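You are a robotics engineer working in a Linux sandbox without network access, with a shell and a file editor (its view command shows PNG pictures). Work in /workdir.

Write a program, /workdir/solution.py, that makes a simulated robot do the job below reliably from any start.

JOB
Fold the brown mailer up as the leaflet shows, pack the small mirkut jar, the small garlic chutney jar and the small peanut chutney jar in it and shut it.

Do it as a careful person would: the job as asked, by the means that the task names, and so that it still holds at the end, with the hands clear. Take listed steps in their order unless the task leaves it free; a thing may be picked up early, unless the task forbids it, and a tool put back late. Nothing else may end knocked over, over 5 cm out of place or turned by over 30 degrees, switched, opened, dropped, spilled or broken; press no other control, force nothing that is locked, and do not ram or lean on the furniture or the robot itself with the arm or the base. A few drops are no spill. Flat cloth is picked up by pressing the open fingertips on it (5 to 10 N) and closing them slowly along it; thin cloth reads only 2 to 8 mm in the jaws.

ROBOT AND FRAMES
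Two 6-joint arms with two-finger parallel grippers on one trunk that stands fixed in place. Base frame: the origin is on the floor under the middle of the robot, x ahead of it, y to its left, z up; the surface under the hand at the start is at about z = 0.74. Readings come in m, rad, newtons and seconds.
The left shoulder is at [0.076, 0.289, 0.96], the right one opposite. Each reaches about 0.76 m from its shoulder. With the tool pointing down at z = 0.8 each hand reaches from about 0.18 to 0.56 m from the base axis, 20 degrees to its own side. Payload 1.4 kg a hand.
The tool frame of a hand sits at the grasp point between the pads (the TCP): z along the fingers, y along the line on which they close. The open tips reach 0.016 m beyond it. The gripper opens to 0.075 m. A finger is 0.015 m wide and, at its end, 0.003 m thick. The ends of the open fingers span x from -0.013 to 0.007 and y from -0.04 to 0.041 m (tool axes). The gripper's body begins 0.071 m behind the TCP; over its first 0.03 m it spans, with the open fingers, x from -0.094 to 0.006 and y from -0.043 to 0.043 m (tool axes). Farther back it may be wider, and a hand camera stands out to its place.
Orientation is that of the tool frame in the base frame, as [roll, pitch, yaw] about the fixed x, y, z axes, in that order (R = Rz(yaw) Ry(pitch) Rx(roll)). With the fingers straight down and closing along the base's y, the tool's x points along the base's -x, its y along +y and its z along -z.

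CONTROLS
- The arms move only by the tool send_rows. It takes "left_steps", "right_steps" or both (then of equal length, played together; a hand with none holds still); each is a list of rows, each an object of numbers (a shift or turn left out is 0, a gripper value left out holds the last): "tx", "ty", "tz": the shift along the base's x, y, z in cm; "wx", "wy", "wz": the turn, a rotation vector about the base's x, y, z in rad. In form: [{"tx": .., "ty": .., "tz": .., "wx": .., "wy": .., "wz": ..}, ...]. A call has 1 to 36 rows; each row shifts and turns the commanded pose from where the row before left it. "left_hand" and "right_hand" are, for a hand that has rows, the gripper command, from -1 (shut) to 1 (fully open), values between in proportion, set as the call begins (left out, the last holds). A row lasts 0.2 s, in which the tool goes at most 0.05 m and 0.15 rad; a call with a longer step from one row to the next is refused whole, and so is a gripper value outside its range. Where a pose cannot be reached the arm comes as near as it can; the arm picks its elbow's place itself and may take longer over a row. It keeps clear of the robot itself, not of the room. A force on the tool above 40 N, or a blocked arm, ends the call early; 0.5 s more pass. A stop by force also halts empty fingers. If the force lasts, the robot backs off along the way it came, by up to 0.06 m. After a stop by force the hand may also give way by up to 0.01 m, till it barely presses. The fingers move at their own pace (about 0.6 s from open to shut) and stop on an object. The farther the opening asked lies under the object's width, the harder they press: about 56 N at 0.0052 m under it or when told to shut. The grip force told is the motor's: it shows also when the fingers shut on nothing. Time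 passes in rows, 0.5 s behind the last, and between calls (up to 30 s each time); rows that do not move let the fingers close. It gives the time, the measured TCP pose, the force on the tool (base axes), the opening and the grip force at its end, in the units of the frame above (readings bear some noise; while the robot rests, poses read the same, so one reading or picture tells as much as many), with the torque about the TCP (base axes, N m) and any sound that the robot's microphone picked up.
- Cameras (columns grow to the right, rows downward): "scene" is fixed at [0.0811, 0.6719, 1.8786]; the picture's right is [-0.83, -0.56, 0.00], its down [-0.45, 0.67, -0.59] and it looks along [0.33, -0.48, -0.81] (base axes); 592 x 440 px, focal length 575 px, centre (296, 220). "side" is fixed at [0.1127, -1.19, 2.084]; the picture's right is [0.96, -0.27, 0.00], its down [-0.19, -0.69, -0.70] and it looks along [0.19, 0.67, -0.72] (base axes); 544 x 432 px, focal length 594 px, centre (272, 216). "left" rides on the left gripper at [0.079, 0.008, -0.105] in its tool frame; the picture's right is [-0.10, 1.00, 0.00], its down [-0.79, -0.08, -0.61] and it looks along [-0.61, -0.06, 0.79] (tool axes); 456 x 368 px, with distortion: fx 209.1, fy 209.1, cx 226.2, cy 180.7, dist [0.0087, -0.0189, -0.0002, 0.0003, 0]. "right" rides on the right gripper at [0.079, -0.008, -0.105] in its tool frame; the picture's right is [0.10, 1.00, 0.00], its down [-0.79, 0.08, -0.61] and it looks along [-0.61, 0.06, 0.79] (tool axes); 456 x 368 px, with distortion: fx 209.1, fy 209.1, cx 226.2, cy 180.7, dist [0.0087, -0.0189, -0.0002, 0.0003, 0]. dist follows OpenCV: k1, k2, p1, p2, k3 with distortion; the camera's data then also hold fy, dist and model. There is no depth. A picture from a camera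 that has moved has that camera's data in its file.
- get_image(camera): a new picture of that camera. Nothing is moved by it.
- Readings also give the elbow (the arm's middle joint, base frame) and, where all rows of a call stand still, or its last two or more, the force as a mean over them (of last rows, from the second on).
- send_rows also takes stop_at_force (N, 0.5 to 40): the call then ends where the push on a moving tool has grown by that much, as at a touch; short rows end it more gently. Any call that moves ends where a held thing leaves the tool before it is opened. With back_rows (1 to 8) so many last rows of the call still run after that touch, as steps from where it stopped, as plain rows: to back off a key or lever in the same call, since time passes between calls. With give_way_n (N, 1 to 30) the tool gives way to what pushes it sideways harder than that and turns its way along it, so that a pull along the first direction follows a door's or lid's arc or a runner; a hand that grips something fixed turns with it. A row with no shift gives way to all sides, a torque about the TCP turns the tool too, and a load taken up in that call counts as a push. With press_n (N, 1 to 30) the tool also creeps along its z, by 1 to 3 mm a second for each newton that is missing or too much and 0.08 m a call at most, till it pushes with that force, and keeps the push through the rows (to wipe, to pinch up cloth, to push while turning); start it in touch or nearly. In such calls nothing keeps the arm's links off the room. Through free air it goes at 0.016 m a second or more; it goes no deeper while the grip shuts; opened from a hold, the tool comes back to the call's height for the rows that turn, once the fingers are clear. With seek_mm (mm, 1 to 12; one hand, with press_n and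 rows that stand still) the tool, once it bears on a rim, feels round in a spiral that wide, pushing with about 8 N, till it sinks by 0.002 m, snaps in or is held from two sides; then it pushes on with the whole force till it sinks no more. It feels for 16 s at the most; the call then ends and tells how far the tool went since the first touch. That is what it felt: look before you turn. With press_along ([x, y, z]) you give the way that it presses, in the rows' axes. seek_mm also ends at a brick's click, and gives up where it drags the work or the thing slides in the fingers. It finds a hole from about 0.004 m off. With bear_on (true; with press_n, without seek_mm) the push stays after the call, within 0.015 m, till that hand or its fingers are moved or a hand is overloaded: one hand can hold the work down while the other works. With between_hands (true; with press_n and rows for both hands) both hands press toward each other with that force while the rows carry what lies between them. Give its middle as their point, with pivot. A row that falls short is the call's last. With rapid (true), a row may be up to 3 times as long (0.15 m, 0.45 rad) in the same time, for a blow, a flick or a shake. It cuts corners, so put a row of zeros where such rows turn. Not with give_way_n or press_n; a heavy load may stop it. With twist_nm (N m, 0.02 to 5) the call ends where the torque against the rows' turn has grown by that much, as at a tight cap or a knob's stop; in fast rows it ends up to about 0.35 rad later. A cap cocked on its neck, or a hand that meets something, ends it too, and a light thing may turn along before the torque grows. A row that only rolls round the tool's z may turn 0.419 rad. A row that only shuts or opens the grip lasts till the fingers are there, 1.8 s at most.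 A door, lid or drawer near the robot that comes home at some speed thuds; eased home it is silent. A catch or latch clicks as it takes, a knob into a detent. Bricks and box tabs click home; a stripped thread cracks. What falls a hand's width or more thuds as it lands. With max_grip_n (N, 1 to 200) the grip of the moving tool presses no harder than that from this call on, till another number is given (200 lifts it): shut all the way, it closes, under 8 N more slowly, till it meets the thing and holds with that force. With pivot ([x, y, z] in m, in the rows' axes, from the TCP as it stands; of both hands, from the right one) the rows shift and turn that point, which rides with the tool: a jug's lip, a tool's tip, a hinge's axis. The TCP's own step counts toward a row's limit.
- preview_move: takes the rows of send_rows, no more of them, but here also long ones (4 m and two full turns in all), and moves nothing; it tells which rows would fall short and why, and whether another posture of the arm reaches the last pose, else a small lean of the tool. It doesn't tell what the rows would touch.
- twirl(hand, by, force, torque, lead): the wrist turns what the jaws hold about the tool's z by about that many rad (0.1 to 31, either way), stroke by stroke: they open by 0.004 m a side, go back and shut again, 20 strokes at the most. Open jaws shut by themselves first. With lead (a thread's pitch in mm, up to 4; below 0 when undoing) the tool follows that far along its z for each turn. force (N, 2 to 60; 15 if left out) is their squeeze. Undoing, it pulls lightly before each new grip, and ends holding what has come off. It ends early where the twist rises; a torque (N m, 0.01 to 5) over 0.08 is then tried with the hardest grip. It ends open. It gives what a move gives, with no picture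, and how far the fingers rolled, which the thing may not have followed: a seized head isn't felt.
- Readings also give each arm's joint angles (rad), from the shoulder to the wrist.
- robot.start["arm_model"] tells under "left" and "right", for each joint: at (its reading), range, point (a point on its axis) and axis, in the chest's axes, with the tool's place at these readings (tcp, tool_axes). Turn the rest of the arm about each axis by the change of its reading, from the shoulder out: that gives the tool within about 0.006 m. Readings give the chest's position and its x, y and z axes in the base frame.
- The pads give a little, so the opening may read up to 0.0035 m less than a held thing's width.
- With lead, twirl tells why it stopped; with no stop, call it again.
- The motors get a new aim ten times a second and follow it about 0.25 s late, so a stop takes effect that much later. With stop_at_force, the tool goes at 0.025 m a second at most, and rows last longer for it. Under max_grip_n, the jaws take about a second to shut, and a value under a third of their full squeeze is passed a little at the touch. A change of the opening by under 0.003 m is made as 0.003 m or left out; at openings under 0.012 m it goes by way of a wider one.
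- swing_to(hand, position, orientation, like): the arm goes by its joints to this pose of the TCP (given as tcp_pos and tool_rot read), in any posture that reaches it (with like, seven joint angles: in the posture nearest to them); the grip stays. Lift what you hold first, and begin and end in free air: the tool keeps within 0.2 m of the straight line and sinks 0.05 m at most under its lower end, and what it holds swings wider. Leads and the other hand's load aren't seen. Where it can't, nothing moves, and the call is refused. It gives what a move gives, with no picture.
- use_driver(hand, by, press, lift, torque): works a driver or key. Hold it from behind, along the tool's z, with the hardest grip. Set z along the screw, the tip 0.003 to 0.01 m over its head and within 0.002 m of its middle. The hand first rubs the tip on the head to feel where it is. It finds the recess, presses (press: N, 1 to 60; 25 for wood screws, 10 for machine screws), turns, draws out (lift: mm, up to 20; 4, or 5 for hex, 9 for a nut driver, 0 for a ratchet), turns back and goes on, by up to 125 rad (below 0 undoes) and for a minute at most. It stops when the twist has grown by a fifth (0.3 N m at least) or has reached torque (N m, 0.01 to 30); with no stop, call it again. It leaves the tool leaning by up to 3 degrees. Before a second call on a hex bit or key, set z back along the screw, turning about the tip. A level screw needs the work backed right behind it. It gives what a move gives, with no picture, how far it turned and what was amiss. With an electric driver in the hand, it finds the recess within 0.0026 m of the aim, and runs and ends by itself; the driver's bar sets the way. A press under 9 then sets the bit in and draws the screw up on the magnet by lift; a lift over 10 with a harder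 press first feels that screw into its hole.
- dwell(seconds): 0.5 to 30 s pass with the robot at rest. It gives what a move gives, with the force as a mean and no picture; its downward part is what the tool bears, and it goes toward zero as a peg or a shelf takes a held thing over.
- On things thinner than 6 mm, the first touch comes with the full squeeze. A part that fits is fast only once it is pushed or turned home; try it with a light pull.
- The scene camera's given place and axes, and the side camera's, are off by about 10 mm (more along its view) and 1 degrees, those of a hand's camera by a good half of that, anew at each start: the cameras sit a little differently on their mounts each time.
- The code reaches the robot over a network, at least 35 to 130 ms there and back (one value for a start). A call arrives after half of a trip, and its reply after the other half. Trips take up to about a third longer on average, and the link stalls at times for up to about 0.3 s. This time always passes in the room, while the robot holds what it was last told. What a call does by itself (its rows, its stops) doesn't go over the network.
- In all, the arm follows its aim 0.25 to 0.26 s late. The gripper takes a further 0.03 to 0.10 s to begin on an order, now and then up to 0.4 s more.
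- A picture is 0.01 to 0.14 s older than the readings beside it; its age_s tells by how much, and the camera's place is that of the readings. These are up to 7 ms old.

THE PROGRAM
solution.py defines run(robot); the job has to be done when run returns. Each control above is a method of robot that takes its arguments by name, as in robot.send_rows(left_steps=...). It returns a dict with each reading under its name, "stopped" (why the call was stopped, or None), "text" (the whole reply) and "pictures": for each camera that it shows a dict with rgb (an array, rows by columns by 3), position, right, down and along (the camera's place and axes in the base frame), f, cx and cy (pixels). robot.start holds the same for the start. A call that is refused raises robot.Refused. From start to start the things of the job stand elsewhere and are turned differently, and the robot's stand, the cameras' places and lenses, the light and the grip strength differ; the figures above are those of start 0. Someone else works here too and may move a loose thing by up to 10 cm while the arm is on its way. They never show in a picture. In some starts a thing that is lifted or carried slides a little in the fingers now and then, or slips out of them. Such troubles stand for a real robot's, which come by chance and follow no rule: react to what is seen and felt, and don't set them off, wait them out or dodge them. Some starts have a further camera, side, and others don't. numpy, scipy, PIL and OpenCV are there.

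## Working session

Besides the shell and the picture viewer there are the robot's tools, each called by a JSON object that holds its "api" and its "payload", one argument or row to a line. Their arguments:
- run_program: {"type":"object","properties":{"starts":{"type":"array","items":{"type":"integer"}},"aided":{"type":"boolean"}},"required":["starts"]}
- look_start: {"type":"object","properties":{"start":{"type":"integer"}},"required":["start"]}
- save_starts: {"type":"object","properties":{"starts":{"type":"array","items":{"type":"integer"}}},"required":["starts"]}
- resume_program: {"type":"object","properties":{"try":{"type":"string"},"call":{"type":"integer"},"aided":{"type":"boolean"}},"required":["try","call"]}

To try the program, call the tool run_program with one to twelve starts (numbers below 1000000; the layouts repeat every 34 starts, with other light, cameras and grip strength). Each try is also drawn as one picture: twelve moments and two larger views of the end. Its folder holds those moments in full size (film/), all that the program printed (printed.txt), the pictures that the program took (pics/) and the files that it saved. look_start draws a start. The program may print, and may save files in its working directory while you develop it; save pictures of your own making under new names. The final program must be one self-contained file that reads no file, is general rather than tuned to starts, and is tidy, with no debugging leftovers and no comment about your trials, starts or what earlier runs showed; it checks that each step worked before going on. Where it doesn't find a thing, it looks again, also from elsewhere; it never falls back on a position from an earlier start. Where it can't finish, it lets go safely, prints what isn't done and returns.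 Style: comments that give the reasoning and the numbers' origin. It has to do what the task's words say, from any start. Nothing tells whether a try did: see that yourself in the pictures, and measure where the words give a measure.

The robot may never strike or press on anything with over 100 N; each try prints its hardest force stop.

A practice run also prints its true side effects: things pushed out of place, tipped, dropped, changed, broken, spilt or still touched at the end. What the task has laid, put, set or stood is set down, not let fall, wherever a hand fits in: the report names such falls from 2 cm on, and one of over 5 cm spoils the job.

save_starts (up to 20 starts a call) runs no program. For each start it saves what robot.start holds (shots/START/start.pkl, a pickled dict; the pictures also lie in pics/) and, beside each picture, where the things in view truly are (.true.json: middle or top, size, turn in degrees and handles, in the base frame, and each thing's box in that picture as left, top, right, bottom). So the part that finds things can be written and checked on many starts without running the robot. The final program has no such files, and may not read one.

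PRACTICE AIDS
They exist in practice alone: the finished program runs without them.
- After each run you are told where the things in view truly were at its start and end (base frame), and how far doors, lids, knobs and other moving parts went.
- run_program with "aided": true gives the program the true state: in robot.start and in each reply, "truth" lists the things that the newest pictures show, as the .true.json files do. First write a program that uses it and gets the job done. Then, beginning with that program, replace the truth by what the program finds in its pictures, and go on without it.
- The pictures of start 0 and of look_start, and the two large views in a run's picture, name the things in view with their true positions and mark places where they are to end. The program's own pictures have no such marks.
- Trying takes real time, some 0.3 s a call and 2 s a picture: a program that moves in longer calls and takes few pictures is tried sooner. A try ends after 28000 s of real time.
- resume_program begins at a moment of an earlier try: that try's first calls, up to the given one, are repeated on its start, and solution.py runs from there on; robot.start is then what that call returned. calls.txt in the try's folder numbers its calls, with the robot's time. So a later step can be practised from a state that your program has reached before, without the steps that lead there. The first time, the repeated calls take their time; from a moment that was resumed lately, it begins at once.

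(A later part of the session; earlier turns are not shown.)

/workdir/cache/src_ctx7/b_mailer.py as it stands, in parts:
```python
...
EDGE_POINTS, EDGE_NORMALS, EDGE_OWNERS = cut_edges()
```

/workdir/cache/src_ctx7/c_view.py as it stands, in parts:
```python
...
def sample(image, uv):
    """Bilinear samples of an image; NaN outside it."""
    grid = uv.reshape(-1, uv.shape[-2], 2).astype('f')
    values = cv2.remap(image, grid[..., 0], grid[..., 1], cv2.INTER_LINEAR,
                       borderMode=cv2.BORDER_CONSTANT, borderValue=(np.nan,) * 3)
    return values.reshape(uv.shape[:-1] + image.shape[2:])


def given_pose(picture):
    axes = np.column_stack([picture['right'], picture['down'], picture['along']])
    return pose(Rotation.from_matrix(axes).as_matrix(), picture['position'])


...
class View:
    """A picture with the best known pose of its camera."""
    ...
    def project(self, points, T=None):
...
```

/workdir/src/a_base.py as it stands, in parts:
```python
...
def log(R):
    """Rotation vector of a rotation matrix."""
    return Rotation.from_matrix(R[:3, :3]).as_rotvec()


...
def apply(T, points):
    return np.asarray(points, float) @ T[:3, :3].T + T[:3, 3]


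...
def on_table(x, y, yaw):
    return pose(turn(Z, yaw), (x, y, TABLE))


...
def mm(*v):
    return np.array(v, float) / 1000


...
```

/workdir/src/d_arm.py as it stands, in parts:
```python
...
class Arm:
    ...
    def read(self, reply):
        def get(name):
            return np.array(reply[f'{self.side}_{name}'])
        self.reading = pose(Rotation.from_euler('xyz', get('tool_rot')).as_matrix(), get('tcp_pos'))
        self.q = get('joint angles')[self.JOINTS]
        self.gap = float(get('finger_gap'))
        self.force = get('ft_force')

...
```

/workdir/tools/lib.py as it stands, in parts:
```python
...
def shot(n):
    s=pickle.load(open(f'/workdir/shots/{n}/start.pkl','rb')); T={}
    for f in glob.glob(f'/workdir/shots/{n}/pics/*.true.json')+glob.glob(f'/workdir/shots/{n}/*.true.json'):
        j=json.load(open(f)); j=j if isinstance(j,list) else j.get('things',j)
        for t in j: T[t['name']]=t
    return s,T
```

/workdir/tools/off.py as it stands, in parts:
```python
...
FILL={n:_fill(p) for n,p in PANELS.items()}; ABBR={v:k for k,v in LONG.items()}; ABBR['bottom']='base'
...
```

```bash
cd /workdir; cat tools/dbg.py tools/mk.sh tools/lib.py tools/dry.py tools/off.py tools/sheet.py
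```

```text
# ---------------------------------------------------------------- DEV ONLY
import pickle, os, time
np.set_printoptions(precision=1,suppress=True,linewidth=200)
SH={'front wall':'F','back wall':'B','right front ear':'rfe','left front ear':'lfe','right back ear':'rbe','left back ear':'lbe','right outer wall':'rO','right wall top':'rT','right inner wall':'rI','left outer wall':'lO','left wall top':'lT','left inner wall':'lI','lid':'L','right lid wing':'rW','left lid wing':'lW','tuck flap':'T'}
LONG={'F':'front','B':'back','rfe':'right front ear','lfe':'left front ear','rbe':'right back ear','lbe':'left back ear','rO':'right outer','rT':'right rim','rI':'right inner','lO':'left outer','lT':'left rim','lI':'left inner','L':'lid','rW':'right wing','lW':'left wing','T':'tuck'}
class G: n=0; gauge=np.eye(4); ang={}; seen={}
_take=Rig.take
def take(self,reply):
    _take(self,reply)
    for t in reply.get('truth',[]): G.seen[t['name']]=t
    extra={k:v for k,v in reply.items() if not any(k.endswith(e) for e in ('stopped','so far','text','_pos','_rot','force','moment','_gap','angles','elbow','z of','position','axes','truth','pictures','arm_model')) and k!='t'}
    if extra: print('   extra',extra)
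    if reply.get('stopped'): print('   STOP',reply['stopped'])
Rig.take=take
def truth(rig): return {t['name']:t for t in rig.reply.get('truth',[])}
def true_box(rig):
    m=truth(rig).get('brown mailer') or G.seen['brown mailer']; return G.gauge@on_table(*m['centre'][:2],m['yaw']+90)
def true_angles(rig): return {LONG[v]:G.seen['brown mailer '+k]['now'] for k,v in SH.items() if 'brown mailer '+k in G.seen}
def say(rig,tag='',*arms,box=None):
    T=truth(rig); o=f"[{rig.reply['t']:.0f}] {tag}: "
    if 'brown mailer' in T: m=T['brown mailer']; o+=f"({m['centre'][0]*1e3:.0f},{m['centre'][1]*1e3:.0f},{m['centre'][2]*1e3-741:.0f}) y{m['yaw']+90:.0f} t{m['tilt']} "
    o+=' '.join(f"{v}{'=' if 'brown mailer '+k in T else '~'}{G.seen['brown mailer '+k]['now']:.0f}" for k,v in SH.items() if 'brown mailer '+k in G.seen and abs(G.seen['brown mailer '+k]['now'])>1.5 and v not in getattr(G,'hide',()))
    for a in arms:
        b=true_box(rig) if box is None else box; e=offset(a.aim,a.tool); Rb=b[:3,:3]
        o+=f"\n    {a.side[0]} tip{apply(inverse(b)@a.tool,[0,0,TIP])*1e3} lag{a.lag@Rb*1e3}{np.degrees(e[3:]@Rb).round()} E{a.effort@Rb} g{a.gap*1e3:.1f}"
    print(o)
def snap(rig,tag,cams=('scene','side','left','right'),box=None):
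    out={};Ts={}
    for c in cams:
        if c not in rig.fixed and c not in rig.arms: continue
        r=rig.robot.get_image(camera=c); out[c]=r['pictures'][c]; Ts[c]=rig.fixed[c] if c in rig.fixed else rig.arms[c].tool@rig.arms[c].mount
        if 'truth' in r:
            rig.reply['truth']=r['truth']
            for t in r['truth']: G.seen[t['name']]=t
    d=dict(pics=out,Ts=Ts,last={k:v for k,v in rig.reply.items() if k!='pictures'},tools={s:(a.tool,a.gap) for s,a in rig.arms.items()},gauge=G.gauge,ang=true_angles(rig))
    if box is not None: d['centre']=box[:3,3]+[0,0,.04]; d['box']=box
    elif G.seen: d['box']=true_box(rig)
    pickle.dump(d,open(f'snap_{G.n:02d}_{tag.replace(" ","_")}.pkl','wb')); G.n+=1
def startno(): return os.getcwd().split('start')[-1].split('_')[0]
def setup(robot):
    "calibrated rig, cached per start"
    robot=Counted(robot); rig=Rig(robot); rig.take(robot.start); f=f'/workdir/cache/cal{startno()}.pkl'
    if os.path.exists(f):
        box,rig.fixed,c=pickle.load(open(f,'rb'))
        for s,a in rig.arms.items(): a.errors,a.mount,a.sightings=c[s]
    else:
        box=calibrate(rig); data=(box,rig.fixed,{s:(a.errors,a.mount,a.sightings) for s,a in rig.arms.items()})
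        pickle.dump(data,open('cal.pkl','wb'))
        try: pickle.dump(data,open(f,'wb'))
        except OSError as e: print(e)
        for a in rig.arms.values(): print(a.side,len(a.sightings),np.degrees(a.errors[:6]),a.errors[6:9]*1e3,np.degrees(a.errors[9:]))
    if 'truth' in robot.start:
        m=[t for t in robot.start['truth'] if t['name']=='brown mailer'][0]; G.gauge=box@inverse(on_table(*m['centre'][:2],m['yaw']+90))
    return rig,box

_cf=Arm.command_for
def command_for(self,T,q):
    o=_cf(self,T,q); G.miss=max(getattr(G,'miss',0),o[2]); return o
Arm.command_for=command_for
_mv=Rig.move
def move(self,*a,**k):
    G.miss=0; o=_mv(self,*a,**k)
    if G.miss>0.002: print(f'   MISS {G.miss*1e3:.0f} mm')
    return o
Rig.move=move


# ---- collision cloud of a hand (tool frame) and arm
from scipy.spatial import cKDTree, ConvexHull
def _hull(P,step=.006):
    P=np.array(P,float)/1e3; out=[]
    for s in ConvexHull(P).simplices:
        a,b,c=P[s]; n=int(max(np.linalg.norm(b-a),np.linalg.norm(c-a),np.linalg.norm(c-b))/step)+1
        out+=[a+(b-a)*i/n+(c-a)*j/n for i in range(n+1) for j in range(n+1-i)]
    return np.unique(np.round(np.array(out)/.002),axis=0)*.002
_F=_hull([(x,y,z) for x0,x1,t,z in((-6,7,2.7,16),(-25,7,7.4,-11),(-41,7,17,-34),(-55,7,21,-46),(-94,7,23,-64)) for x in(x0,x1) for y in(0,t)])
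_c=[(np.cos(a),np.sin(a)) for a in np.arange(0,6.28,.524)]
_B=np.vstack([_hull([(x,y,z) for x in(-94,6) for y in(-45,45) for z in(-68,-101)]),_hull([(-44+34*c,34*s,z) for c,s in _c for z in(-101,-200)]),
   _hull([(x,y,z) for x in(72,98) for y in(-20,20) for z in(-97,-124)]),_hull([(x,y,z) for x in(0,80) for y in(-6,6) for z in(-110,-124)])])
def cloud(arm,T,gap,q=None):
    P=apply(T,np.vstack([_B,_F+[0,gap/2,0],(_F+[0,gap/2,0])*[1,-1,1]]))
    if q is not None:
        _,pv,ax=arm.chain(q); j4=apply(T,mm(-44,0,-166)); ex=[]
        for a,b,r in((pv[2],pv[3],.035),(pv[3],j4,.042)):
            u=unit(np.cross(b-a,[.3,.5,.8])); v=np.cross(unit(b-a),u)
            ex+=[a+(b-a)*t+r*(c*u+s*v) for t in np.linspace(-.1,1.1,16) for c,s in _c]
        out=-np.cross(ax[3],unit(j4-pv[3])); v=np.cross(out,ax[3])
        ex+=[j4+out*t+r*(c*ax[3]+s*v) for t,r in((.03,.038),(.045,.038),(.06,.038),(.075,.038),(.088,.038),(.1,.034),(.103,.018)) for c,s in _c]
        P=np.vstack([P,ex])
    return P
def deck(P): return np.maximum(P[:,0]-.15,P[:,2]-.845).min()
def clear(A,B): return cKDTree(A).query(B,distance_upper_bound=.2)[0].min()
_play=Rig.play
def play(self,plans,gaps,options):
    t0=time.process_time(); n=len(next(iter(plans.values()))); worst=(1,0); low=dk=1
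    if getattr(G,'check',True):
      for i in sorted(set(list(range(n-1,0,-4)))):
        C=[]
        for a in (self.left,self.right):
            c,q=plans[a][i] if a in plans else (a.command,a.command_q); C.append(cloud(a,c,gaps.get(a,a.gap),q))
            T=a.true(c,q); T[2,3]+=max(0,TABLE-apply(T,[0,0,TIP])[2]); low=min(low,apply(T,_B)[:,2].min()-TABLE)
        dk=min(dk,deck(C[0]),deck(C[1]))
        d,j=cKDTree(C[0][::3]).query(C[1][::3],distance_upper_bound=.2); k=d.argmin()
        if d[k]<worst[0]: worst=(d[k],i,*[apply(inverse((plans[a][i] if a in plans else (a.command,))[0]),P)*1e3 for a,P in((self.left,C[0][::3][j[k]]),(self.right,C[1][::3][k]))])
      if worst[0]<.008: print(f'   CLOSE hands {worst[0]*1e3:.0f} mm at row {worst[1]}/{n} l{worst[2].round()} r{worst[3].round()}')
      if dk<.01: print(f'   DECK {dk*1e3:.0f} mm')
      if low<.012: print(f'   LOW body {low*1e3:.0f} mm')
    o=_play(self,plans,gaps,options)
    G.log=getattr(G,'log',[])+[(a.side,a.command_q,a.q,a.force,np.array(self.reply[a.side+'_moment'])) for a in plans]; pickle.dump(G.log,open('log.pkl','wb'))
    return o
Rig.play=play

# ---- checkpoints: mark(job,'name') saves; resume('RUN','name') restores when run through resume_program
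class Counted:
    def __init__(s,r,n=0): s._r=r; G.calls=n; s.start=r.start; s.Refused=r.Refused
    def __getattr__(s,k):
        f=getattr(s._r,k)
        def g(*a,**kw): G.calls+=1; return f(*a,**kw)
        return g
def mark(rig,name,*state):
    d={k:v for k,v in vars(rig).items() if k not in('robot','arms','left','right')}
    pickle.dump((d,{s:vars(a) for s,a in rig.arms.items()},state,G.calls,G.gauge,G.seen),open(f'mark_{name}.pkl','wb')); print(f'== {name} call {G.calls}')
def restore(robot,run,name):
    import glob
    d,arms,state,n,G.gauge,G.seen=pickle.load(open(glob.glob(f'/workdir/runs/{run}_*/mark_{name}.pkl')[0],'rb'))
    rig=Rig.__new__(Rig); vars(rig).update(d); rig.arms={s:Arm.__new__(Arm) for s in arms}
    for s in arms: vars(rig.arms[s]).update(arms[s])
    for a in rig.arms.values(): a.load=getattr(a,'load',np.zeros(3)); a.lead=getattr(a,'lead',np.zeros(6)); a.limits[2,0]=.35
    rig.left,rig.right=rig.arms.values(); rig.robot=Counted(robot,n)
    if 'truth' in robot.start: rig.reply['truth']=robot.start['truth']
    return (rig,*state)
up=lambda T,z: pose(p=z*Z/1e3)@T
cs=lambda a:(np.cos(np.radians(a)),np.sin(np.radians(a)))

def _locate(self):
    self.box=true_box(self.rig); self.angles=true_angles(self.rig)
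Job.locate=_locate
Job.note=lambda self,tag,*arms: say(self.rig,tag,*arms,box=self.box)
def jmark(job,name): mark(job.rig,name,{k:v for k,v in vars(job).items() if k!='rig'})
def jrestore(robot,run,name):
    rig,d=restore(robot,run,name); job=Job.__new__(Job); vars(job).update(d); job.rig=rig; return job
def ang(rig,*k): a=true_angles(rig); return ' '.join(f"{n}={a[LONG[n]]:.1f}" for n in k if LONG[n] in a)

def _find_jar(self,name):
    t=G.seen[f'small {name} jar']; return apply(G.gauge,np.array(t['centre'])-[0,0,.022])
Job.find_jar=_find_jar
def jars(job):
    b=inverse(true_box(job.rig))@G.gauge
    print('   jars',[(apply(b,t['centre'])*1e3,t.get('tilt')) for k,t in G.seen.items() if k.endswith(' jar') and 'small' in k])

TRAY='F B rfe lfe rbe lbe rO rT rI lO lT lI'.split()
def sync(rig):
    "after a replay: provoke a stop so that command = measured pose"
    for k in range(6):
        r=rig.robot.send_rows(left_steps=[{'tz':.4}]*3,right_steps=[{'tz':.4,'tx':.1}]*3,stop_at_force=.5); rig.take(r)
        if r['stopped']: break
    for a in rig.arms.values(): a.resync()
def note(tag,*arms):
    if hasattr(G,'rig'): say(G.rig,tag,*arms)
def true_tray():
    J=np.array([G.seen[f'small {k} jar']['centre'] for k in('mirkut','garlic chutney','peanut chutney')]); c=J.mean(0); d=J[np.argmax(np.linalg.norm(J-c,axis=1))]-c
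    return G.gauge@on_table(*c[:2],np.degrees(np.arctan2(d[1],d[0])))
#!/bin/bash
cd /workdir; cat src/*.py tools/dbg.py - > solution.py; python3 -m py_compile solution.py
import glob,pickle,json,sys
exec(''.join(open(f).read() for f in sorted(glob.glob('/workdir/src/*.py'))))
np.set_printoptions(precision=3,suppress=True,linewidth=200)
def shot(n):
    s=pickle.load(open(f'/workdir/shots/{n}/start.pkl','rb')); T={}
    for f in glob.glob(f'/workdir/shots/{n}/pics/*.true.json')+glob.glob(f'/workdir/shots/{n}/*.true.json'):
        j=json.load(open(f)); j=j if isinstance(j,list) else j.get('things',j)
        for t in j: T[t['name']]=t
    return s,T
"kinematic dry run: job=dry(x,y,yaw); then call steps. Reports MISS/CLOSE/DECK/LOW and joint margins"
exec(open('/workdir/tools/off.py').read())
import os; os.makedirs('/tmp/dry',exist_ok=True); os.chdir('/tmp/dry')
class Fake:
    Refused=RuntimeError
    def __init__(s): s.start=FR.start; s.r={k:v for k,v in s.start.items() if k not in('pictures','arm_model')}; s.r['stopped']=None; s.k=Rig(FR); s.margin={}
    def send_rows(s,**kw):
        s.r=dict(s.r); s.r.pop('heard',None)
        for sd,a in s.k.arms.items():
            for st in kw.get(sd+'_steps',[]):
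                d=np.array([st[k] for k in('tx','ty','tz','wx','wy','wz')])/[100,100,100,1,1,1]
                assert np.linalg.norm(d[:3])<=.0501 and np.linalg.norm(d[3:])<=.1501,d
                a.command=nudged(a.command,d); a.command_q,m=a.solve(a.command,a.command_q)
                g=np.minimum(a.command_q-a.limits[:,0],a.limits[:,1]-a.command_q); s.margin[sd]=min(s.margin.get(sd,(9,0)),(g.min(),g.argmin()+1))
            s.r[sd+'_tcp_pos']=a.command[:3,3]; s.r[sd+'_tool_rot']=Rotation.from_matrix(a.command[:3,:3]).as_euler('xyz'); s.r[sd+'_joint angles']=np.insert(a.command_q,2,0)
            if sd+'_hand' in kw: s.r[sd+'_finger_gap']=max(getattr(s,'held',.003),(kw[sd+'_hand']+1)/2*MAX_GAP)
        s.r['t']+=.5+.2*max(len(kw.get(k,[])) for k in('left_steps','right_steps')); return s.r
    def dwell(s,seconds): s.r=dict(s.r,t=s.r['t']+seconds); return s.r
def dry(x,y,yaw=0,quiet=True):
    f=Fake(); rig=Rig(f); job=Job(rig,on_table(x,y,yaw)); job.angles={'front':84,'back':82}
    job.locate=lambda *a,**k:None
    def note(tag,*a):
        o=' '.join(f"{k[0]}:j{j}={np.degrees(m):.0f}" for k,(m,j) in f.margin.items() if m<.1); f.margin={}
        if o or not quiet: print(f'  [{f.r["t"]:.0f}] {tag} {o}')
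    job.note=note; rig.swing({a:parked(a) for a in rig.arms.values()}); return job
exec(open('/workdir/tools/lib.py').read()); exec(open('/workdir/tools/dbg.py').read())
class FR: start=shot(0)[0]
rig=Rig(FR); L,R=rig.left,rig.right
BOXES=[on_table(*b) for b in((.39,.12,0),(.43,.12,0),(.39,.18,0))]
def chk(tag,gl=0,gr=0,fl=None,fr=None,**P):
    o=tag+': '
    for b in BOXES:
        C=[];C0=[]
        for k,T in P.items():
            a=L if k=='l' else R; f=fl if k=='l' else fr; W=b@T if f is None else a.pushing(b@T,f); q,m=a.posture(W); mg=np.minimum(q-a.limits[:,0],a.limits[:,1]-q); 
            o+=f"{k}:"+(f"MISS{m*1e3:.0f}" if m>1e-3 else f"j{mg.argmin()+1}={np.degrees(mg.min()):.0f}")+' '; C.append(cloud(a,W,gl if k=='l' else gr,q)); C0.append(cloud(a,b@T,gl if k=='l' else gr,a.posture(b@T)[0]))
        dk=min(map(deck,C))
        if dk<.02: o+=f'DECK{dk*1e3:.0f} '
        if len(C)==2: o+=f"d{clear(*C)*1e3:.0f}/{clear(*C0)*1e3:.0f} "
        o+='| '
    print(o,'low',[int(apply(T,_B)[:,2].min()*1e3) for T in P.values()])
def h(p,*a,**k): return hand(mm(*p),*a,**k)
def _fill(p):
    o=(p.outline[:,:2]*1e3).astype('f'); lo,hi=o.min(0),o.max(0)
    g=[(x,y) for x in np.arange(lo[0],hi[0],5) for y in np.arange(lo[1],hi[1],5) if cv2.pointPolygonTest(o,(float(x),float(y)),False)>=0]
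    g+=[tuple(a+(b-a)*t) for a,b in zip(o,np.roll(o,-1,0)) for t in np.linspace(0,1,max(2,int(np.linalg.norm(b-a)/4)))]
    return np.array([mm(x,y,1.5) for x,y in g])
FILL={n:_fill(p) for n,p in PANELS.items()}; ABBR={v:k for k,v in LONG.items()}; ABBR['bottom']='base'
_chk=chk
def chk(tag,gl=0,gr=0,fl=None,fr=None,A=None,near=10,**P):
    _chk(tag,gl,gr,fl,fr,**P)
    if A is None: return
    fr_=fold({LONG[k]:v for k,v in A.items()}); b=BOXES[0]; o=''
    for k,T in P.items():
        a=L if k=='l' else R; C=apply(inverse(b),cloud(a,b@T,gl if k=='l' else gr,a.posture(b@T)[0])); nb,nf=len(_B),2*len(_F)
        for part,Q in (('body',C[:nb]),('finger',C[nb:nb+nf]),('arm',C[nb+nf:])):
            t=cKDTree(Q)
            for n,F in FILL.items():
                W=apply(fr_[n],F); d,i=t.query(W,distance_upper_bound=near/1e3); j=d.argmin()
                if d[j]<1: o+=f" {k}.{part}-{ABBR[n]}:{d[j]*1e3:.0f}"+(f"@{apply(inverse(T),Q[i[j]])[2]*1e3-16:.0f}" if part=='finger' else '')
    print('      card',o)

def path(tag,way,side,gap=0,other=None,near=12,n=4,boxes=None,og=0):
    "way: [(T, angles dict)], in box frame"
    a,o=(L,R) if side=='l' else (R,L); best={}; out=tag+': '
    pts=[(blend(A,B,t),{k:(1-t)*aa.get(k,0)+t*ab.get(k,0) for k in {*aa,*ab}},i+t) for i,((A,aa),(B,ab)) in enumerate(zip(way,way[1:])) for t in np.arange(n)/n]+[(*way[-1],len(way)-1)]
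    for bi,b in enumerate(boxes or BOXES):
        q=a.posture(b@pts[0][0])[0]; mg=(9,0,0); miss=0; dk=hh=1; low=1
        CO=cloud(o,b@other,og,o.posture(b@other)[0])[::2] if other is not None else None
        for T,A,t in pts:
            _,q,m=a.command_for(b@T,q); miss=max(miss,m); g=np.minimum(q-a.limits[:,0],a.limits[:,1]-q); mg=min(mg,(g.min(),g.argmin()+1,t))
            C=cloud(a,b@T,gap,q); dk=min(dk,deck(C)); low=min(low,C[:len(_B),2].min()-TABLE)
            if CO is not None: hh=min(hh,clear(CO,C[::3]))
            if bi: continue
            fr=fold({LONG[k]:v for k,v in A.items()}); C=apply(inverse(b),C); nb,nf=len(_B),2*len(_F)
            for part,Q in (('body',C[:nb]),('fing',C[nb:nb+nf]),('arm',C[nb+nf:])):
                tr=cKDTree(Q)
                for nm,F in FILL.items():
                    d,i=tr.query(apply(fr[nm],F),distance_upper_bound=near/1e3); j=d.argmin()
                    if d[j]<1: best.setdefault(f'{part}-{ABBR[nm]}',[]).append((round(d[j]*1e3),t))
        out+=(f'MISS{miss*1e3:.0f} ' if miss>1e-3 else '')+f'j{mg[1]}={np.degrees(mg[0]):.0f}@{mg[2]} '+(f'DECK{dk*1e3:.0f} ' if dk<.025 else '')+(f'hands{hh*1e3:.0f} ' if hh<.1 else '')+'| '
    print(out+f'low {low*1e3:.0f}\n     '+'  '.join(f'{k}:{min(v)[0]}@{min(v)[1]}({v[0][1]}-{v[-1][1]})' for k,v in best.items()))
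"sheet.py RUN cams [idx range] : contact sheet of snaps -> v/s.png ; cam may be 'scene:zoom' (crop about box)"
import sys,glob,pickle,cv2,numpy as np
run=sorted(glob.glob(f'/workdir/runs/{sys.argv[1]}*'))[-1] if sys.argv[1]!='last' else sorted(glob.glob('/workdir/runs/*'))[-1]
cams=sys.argv[2].split(','); fs=sorted(glob.glob(run+'/snap_*.pkl'))
if len(sys.argv)>3 and sys.argv[3]!='all': fs=[fs[i] for i in eval('np.r_['+sys.argv[3]+']') if i<len(fs)]
cols=int(sys.argv[4]) if len(sys.argv)>4 else 4
W=int(sys.argv[5]) if len(sys.argv)>5 else 400
H=int(W*0.8); tiles=[]; c0=np.array([.4,.1,.77])
for f in fs:
    d=pickle.load(open(f,'rb'))
    for t in d['last'].get('truth',[]):
        if t['name']=='brown mailer': c0=np.array(t['centre'])+[0,0,.04]
    if 'centre' in d: c0=d['centre']
    for c in cams:
        if c not in d['pics']: continue
        p=d['pics'][c]; im=p['rgb'][:,:,::-1]
        if c in('scene','side'):
            v=c0-p['position']; z=v@p['along']; u=p['cx']+p['f']*(v@p['right'])/z; w=p['cy']+p['f']*(v@p['down'])/z
            k=W/(p['f']*0.52/z); im=cv2.warpAffine(np.ascontiguousarray(im),np.array([[k,0,W/2-k*u],[0,k,H/2-k*w]]),(W,H),flags=cv2.INTER_CUBIC)
        else: im=cv2.resize(im[::-1,::-1],(W,H),interpolation=cv2.INTER_CUBIC)
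        im=np.ascontiguousarray(im); cv2.putText(im,f.split('snap_')[1][:-4]+' '+c,(3,13),0,0.45,(0,255,255),1,cv2.LINE_AA); tiles.append(im)
while len(tiles)%cols: tiles.append(np.zeros_like(tiles[0]))
cv2.imwrite('/workdir/v/s.png',np.vstack([np.hstack(tiles[i:i+cols]) for i in range(0,len(tiles),cols)]))
```

```bash
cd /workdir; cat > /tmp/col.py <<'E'
exec(open('/workdir/tools/off.py').read())
np.set_printoptions(precision=2,suppress=True,linewidth=200)
rows=[]
IN=np.array([mm(x,y,3) for x in range(-90,230,15) for y in range(-60,61,20)]+[mm(x,y,3) for x in(-30,0,30) for y in(-200,-140,140,200)])
OUT=EDGE_POINTS[::4]+EDGE_NORMALS[::4]*.04
OUT=OUT[[min(np.linalg.norm(p-F,axis=1).min() for F in FILL.values())>.03 for p in OUT]]
for n in range(34):
    s,T=shot(n); m=T['brown mailer']; b=on_table(*m['centre'][:2],m['yaw']+90)
    for c,p in s['pictures'].items():
        v=View(p,given_pose(p))
        a=sample(v.rgb,v.project(apply(b,IN))); t=sample(v.rgb,v.project(apply(b,OUT)))
        a=a[~np.isnan(a[:,0])]; t=t[~np.isnan(t[:,0])]
        if len(a)<60 or len(t)<20: continue
        def ch(x):
            k=x.max(1)>.6*np.percentile(x.max(1),70); x=x[k]
            l=np.log(x+3); return np.r_[np.median(l[:,0]-l[:,1]),np.median(l[:,2]-l[:,1]),np.median(x[:,1])]
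        rows.append((n,c,ch(a),ch(t)))
for c in('scene','side','left','right'):
    R=[r for r in rows if r[1]==c]
    if not R: continue
    A=np.array([r[2] for r in R]); B=np.array([r[3] for r in R])
    print(c,len(R))
    for nm,M in(('card',A),('table',B),('diff',np.c_[A[:,:2]-B[:,:2],A[:,2]/B[:,2]])): print('  ',nm,np.percentile(M,[0,10,50,90,100],axis=0).T.round(2).tolist())
print([ (r[0],r[2].round(2).tolist(),r[3].round(2).tolist()) for r in rows if r[1]=='left' and abs(r[3][0]+.3)>.1])
E
python3 /tmp/col.py
```

```text
scene 34
   card [[0.11, 0.15, 0.2, 0.22, 0.27], [-0.36, -0.34, -0.3, -0.26, -0.21], [92.42, 101.94, 123.66, 151.11, 162.72]]
   table [[-0.26, -0.23, -0.18, -0.15, -0.09], [-0.23, -0.21, -0.17, -0.12, -0.08], [80.66, 92.7, 108.07, 125.59, 136.77]]
   diff [[0.35, 0.37, 0.38, 0.39, 0.4], [-0.14, -0.14, -0.13, -0.12, -0.12], [1.04, 1.11, 1.16, 1.23, 1.37]]
side 34
   card [[0.09, 0.14, 0.18, 0.23, 0.3], [-0.36, -0.33, -0.3, -0.25, -0.23], [88.88, 104.73, 123.49, 143.27, 152.61]]
   table [[-0.3, -0.24, -0.19, -0.12, 0.02], [-0.23, -0.21, -0.17, -0.11, 0.03], [80.71, 91.33, 105.87, 123.44, 204.71]]
   diff [[0.18, 0.35, 0.38, 0.4, 0.4], [-0.28, -0.15, -0.13, -0.12, -0.11], [0.52, 1.09, 1.15, 1.23, 1.34]]
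left 34
   card [[0.07, 0.15, 0.19, 0.24, 0.27], [-0.41, -0.33, -0.3, -0.26, -0.23], [90.04, 107.86, 124.94, 141.61, 147.6]]
   table [[-0.33, -0.25, -0.2, -0.13, -0.01], [-0.27, -0.21, -0.17, -0.13, -0.09], [79.84, 93.17, 105.44, 120.98, 130.05]]
   diff [[0.25, 0.37, 0.39, 0.4, 0.41], [-0.14, -0.13, -0.13, -0.12, -0.11], [1.11, 1.14, 1.17, 1.22, 1.44]]
right 13
   card [[0.11, 0.15, 0.2, 0.23, 0.26], [-0.35, -0.34, -0.29, -0.27, -0.26], [82.9, 101.86, 133.37, 146.57, 148.89]]
   table [[-0.27, -0.22, -0.19, -0.13, 0.07], [-0.23, -0.22, -0.17, -0.14, -0.13], [69.27, 85.84, 105.19, 123.12, 127.12]]
   diff [[0.12, 0.35, 0.37, 0.4, 0.41], [-0.14, -0.13, -0.12, -0.11, -0.1], [1.1, 1.14, 1.2, 1.29, 1.4]]
[(0, [0.20000000298023224, -0.27000001072883606, 124.33999633789062], [-0.1899999976158142, -0.14000000059604645, 107.62000274658203]), (1, [0.2199999988079071, -0.30000001192092896, 133.39999389648438], [-0.18000000715255737, -0.17000000178813934, 116.22000122070312]), (3, [0.23000000417232513, -0.36000001430511475, 116.16000366210938], [-0.17000000178813934, -0.23999999463558197, 99.0999984741211]), (4, [0.20000000298023224, -0.3199999928474426, 147.60000610351562], [-0.18000000715255737, -0.20000000298023224, 121.04000091552734]), (5, [0.25999999046325684, -0.4099999964237213, 129.05999755859375], [-0.10999999940395355, -0.27000001072883606, 106.08000183105469]), (8, [0.25999999046325684, -0.33000001311302185, 103.83000183105469], [-0.12999999523162842, -0.20000000298023224, 85.66999816894531]), (9, [0.1899999976158142, -0.3100000023841858, 128.6199951171875], [-0.1899999976158142, -0.1899999976158142, 106.93000030517578]), (11, [0.25, -0.3199999928474426, 140.60000610351562], [-0.12999999523162842, -0.20999999344348907, 122.4800033569336]), (14, [0.27000001072883606, -0.3499999940395355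, 90.04000091552734], [-0.10999999940395355, -0.23000000417232513, 79.83999633789062]), (15, [0.23999999463558197, -0.25, 113.0], [-0.15000000596046448, -0.12999999523162842, 95.98999786376953]), (16, [0.1899999976158142, -0.2800000011920929, 113.97000122070312], [-0.1899999976158142, -0.1599999964237213, 99.04000091552734]), (17, [0.20000000298023224, -0.3199999928474426, 121.91999816894531], [-0.18000000715255737, -0.20000000298023224, 97.01000213623047]), (18, [0.18000000715255737, -0.28999999165534973, 131.32000732421875], [-0.1899999976158142, -0.17000000178813934, 111.05000305175781]), (25, [0.23999999463558197, -0.30000001192092896, 124.9800033569336], [-0.009999999776482582, -0.18000000715255737, 107.72000122070312]), (28, [0.1899999976158142, -0.3199999928474426, 141.4600067138672], [-0.1899999976158142, -0.1899999976158142, 120.8499984741211]), (29, [0.20000000298023224, -0.28999999165534973, 107.12000274658203], [-0.20000000298023224, -0.1599999964237213, 93.44000244140625]), (30, [0.18000000715255737, -0.28999999165534973, 144.55999755859375], [-0.20000000298023224, -0.1599999964237213, 130.0500030517578]), (31, [0.2199999988079071, -0.3199999928474426, 141.6699981689453], [-0.15000000596046448, -0.1899999976158142, 117.83000183105469]), (33, [0.2199999988079071, -0.2800000011920929, 124.72000122070312], [-0.17000000178813934, -0.15000000596046448, 104.88999938964844])]
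```

```bash
cd /workdir; cat > /tmp/lay.py <<'E'
exec(open('/workdir/tools/off.py').read())
import collections
names=collections.Counter()
for n in range(34):
    s,T=shot(n); m=T['brown mailer']
    J=np.array([T[f'small {k} jar']['centre'] for k in('mirkut','garlic chutney','peanut chutney')]); c=J.mean(0); d=J[np.argmax(np.linalg.norm(J-c,axis=1))]-c
    o=f"{n:2d} box {m['centre'][0]:.2f} {m['centre'][1]:.2f} {m['yaw']+90:.0f} tray {c[0]:.2f} {c[1]:.2f} {(np.degrees(np.arctan2(d[1],d[0]))+90)%180-90:.0f}"
    for k,t in T.items():
        if 'mailer' in k or 'small' in k and 'jar' in k: continue
        p=t.get('centre') or t.get('top')
        if p and p[0]<1 and -.55<p[1]<.9: o+=f" | {k} {p[0]:.2f} {p[1]:.2f}"+(f" y{t.get('yaw')}" if 'leaflet' in k else ''); 
        names[k]+=1
    print(o)
print(names); print({k:v for k,v in T.items() if 'leaflet' in k or 'tray' in k})
E
python3 /tmp/lay.py
```

```text
 0 box 0.38 0.12 6 tray 0.56 -0.18 -82
 1 box 0.43 0.07 0 tray 0.61 -0.28 20
 2 box 0.47 0.10 13 tray 0.48 -0.26 -54
 3 box 0.39 0.24 -29 tray 0.56 -0.12 -20 | rice tin 0.36 -0.54
 4 box 0.49 0.22 14 tray 0.44 -0.19 5
 5 box 0.39 0.14 -10 tray 0.50 -0.24 -34
 6 box 0.41 0.16 8 tray 0.59 -0.25 15
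 7 box 0.47 0.24 10 tray 0.47 -0.12 -25 | jar tray 0.47 -0.12
 8 box 0.46 0.09 -43 tray 0.48 -0.29 -29
 9 box 0.37 0.13 7 tray 0.55 -0.21 -85
10 box 0.47 0.10 -30 tray 0.68 -0.24 44
11 box 0.49 0.24 11 tray 0.43 -0.18 -79 | jar tray 0.43 -0.18
12 box 0.41 0.16 -31 tray 0.56 -0.22 80
13 box 0.35 0.22 64 tray 0.34 -0.18 -13
14 box 0.38 0.21 18 tray 0.41 -0.23 -87 | jar tray 0.41 -0.23
15 box 0.46 0.35 17 tray 0.58 -0.16 -76 | rice tin 0.41 -0.54 | top lunch tin 0.56 -0.54
16 box 0.36 0.12 -4 tray 0.42 -0.31 -10
17 box 0.47 0.14 1 tray 0.66 -0.25 -1
18 box 0.37 0.22 26 tray 0.41 -0.16 -26 | jar tray 0.41 -0.16
19 box 0.38 0.10 9 tray 0.52 -0.33 -5
20 box 0.37 0.19 -36 tray 0.44 -0.25 15 | jar tray 0.44 -0.25
21 box 0.41 -0.02 39 tray 0.34 -0.35 84 | jar tray 0.34 -0.34
22 box 0.42 0.17 0 tray 0.58 -0.30 1
23 box 0.41 0.27 7 tray 0.55 -0.13 -85
24 box 0.41 0.12 -24 tray 0.58 -0.25 9 | jar tray 0.58 -0.25
25 box 0.43 0.06 -13 tray 0.54 -0.32 -37 | jar tray 0.54 -0.32
26 box 0.41 0.12 -14 tray 0.51 -0.30 -87
27 box 0.48 0.20 31 tray 0.51 -0.26 -62
28 box 0.37 0.33 -27 tray 0.56 -0.13 -59 | rice tin 0.36 -0.54 | top lunch tin 0.51 -0.54
29 box 0.46 0.17 30 tray 0.55 -0.18 -53 | rice tin 0.41 -0.54 | top lunch tin 0.56 -0.54
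30 box 0.41 0.27 -15 tray 0.53 -0.14 -24 | rice tin 0.36 -0.48 | top lunch tin 0.51 -0.48
31 box 0.41 0.29 -57 tray 0.53 -0.12 -21 | rice tin 0.36 -0.48
32 box 0.41 0.22 -25 tray 0.42 -0.16 76 | jar tray 0.42 -0.16
33 box 0.42 0.23 -29 tray 0.43 -0.24 64 | jar tray 0.43 -0.24
Counter({'rice tin': 20, 'top lunch tin': 14, 'jar tray': 10, 'napkin': 2, 'mirkut pot': 1})
{'jar tray': {'name': 'jar tray', 'centre': [0.433, -0.237, 0.747], 'size': [0.27, 0.12, 0.014], 'yaw': 63.0, 'tilt': 0, 'foot_top_z': [0.74, 0.754], 'box': [-21, 135, 112, 220]}}
```

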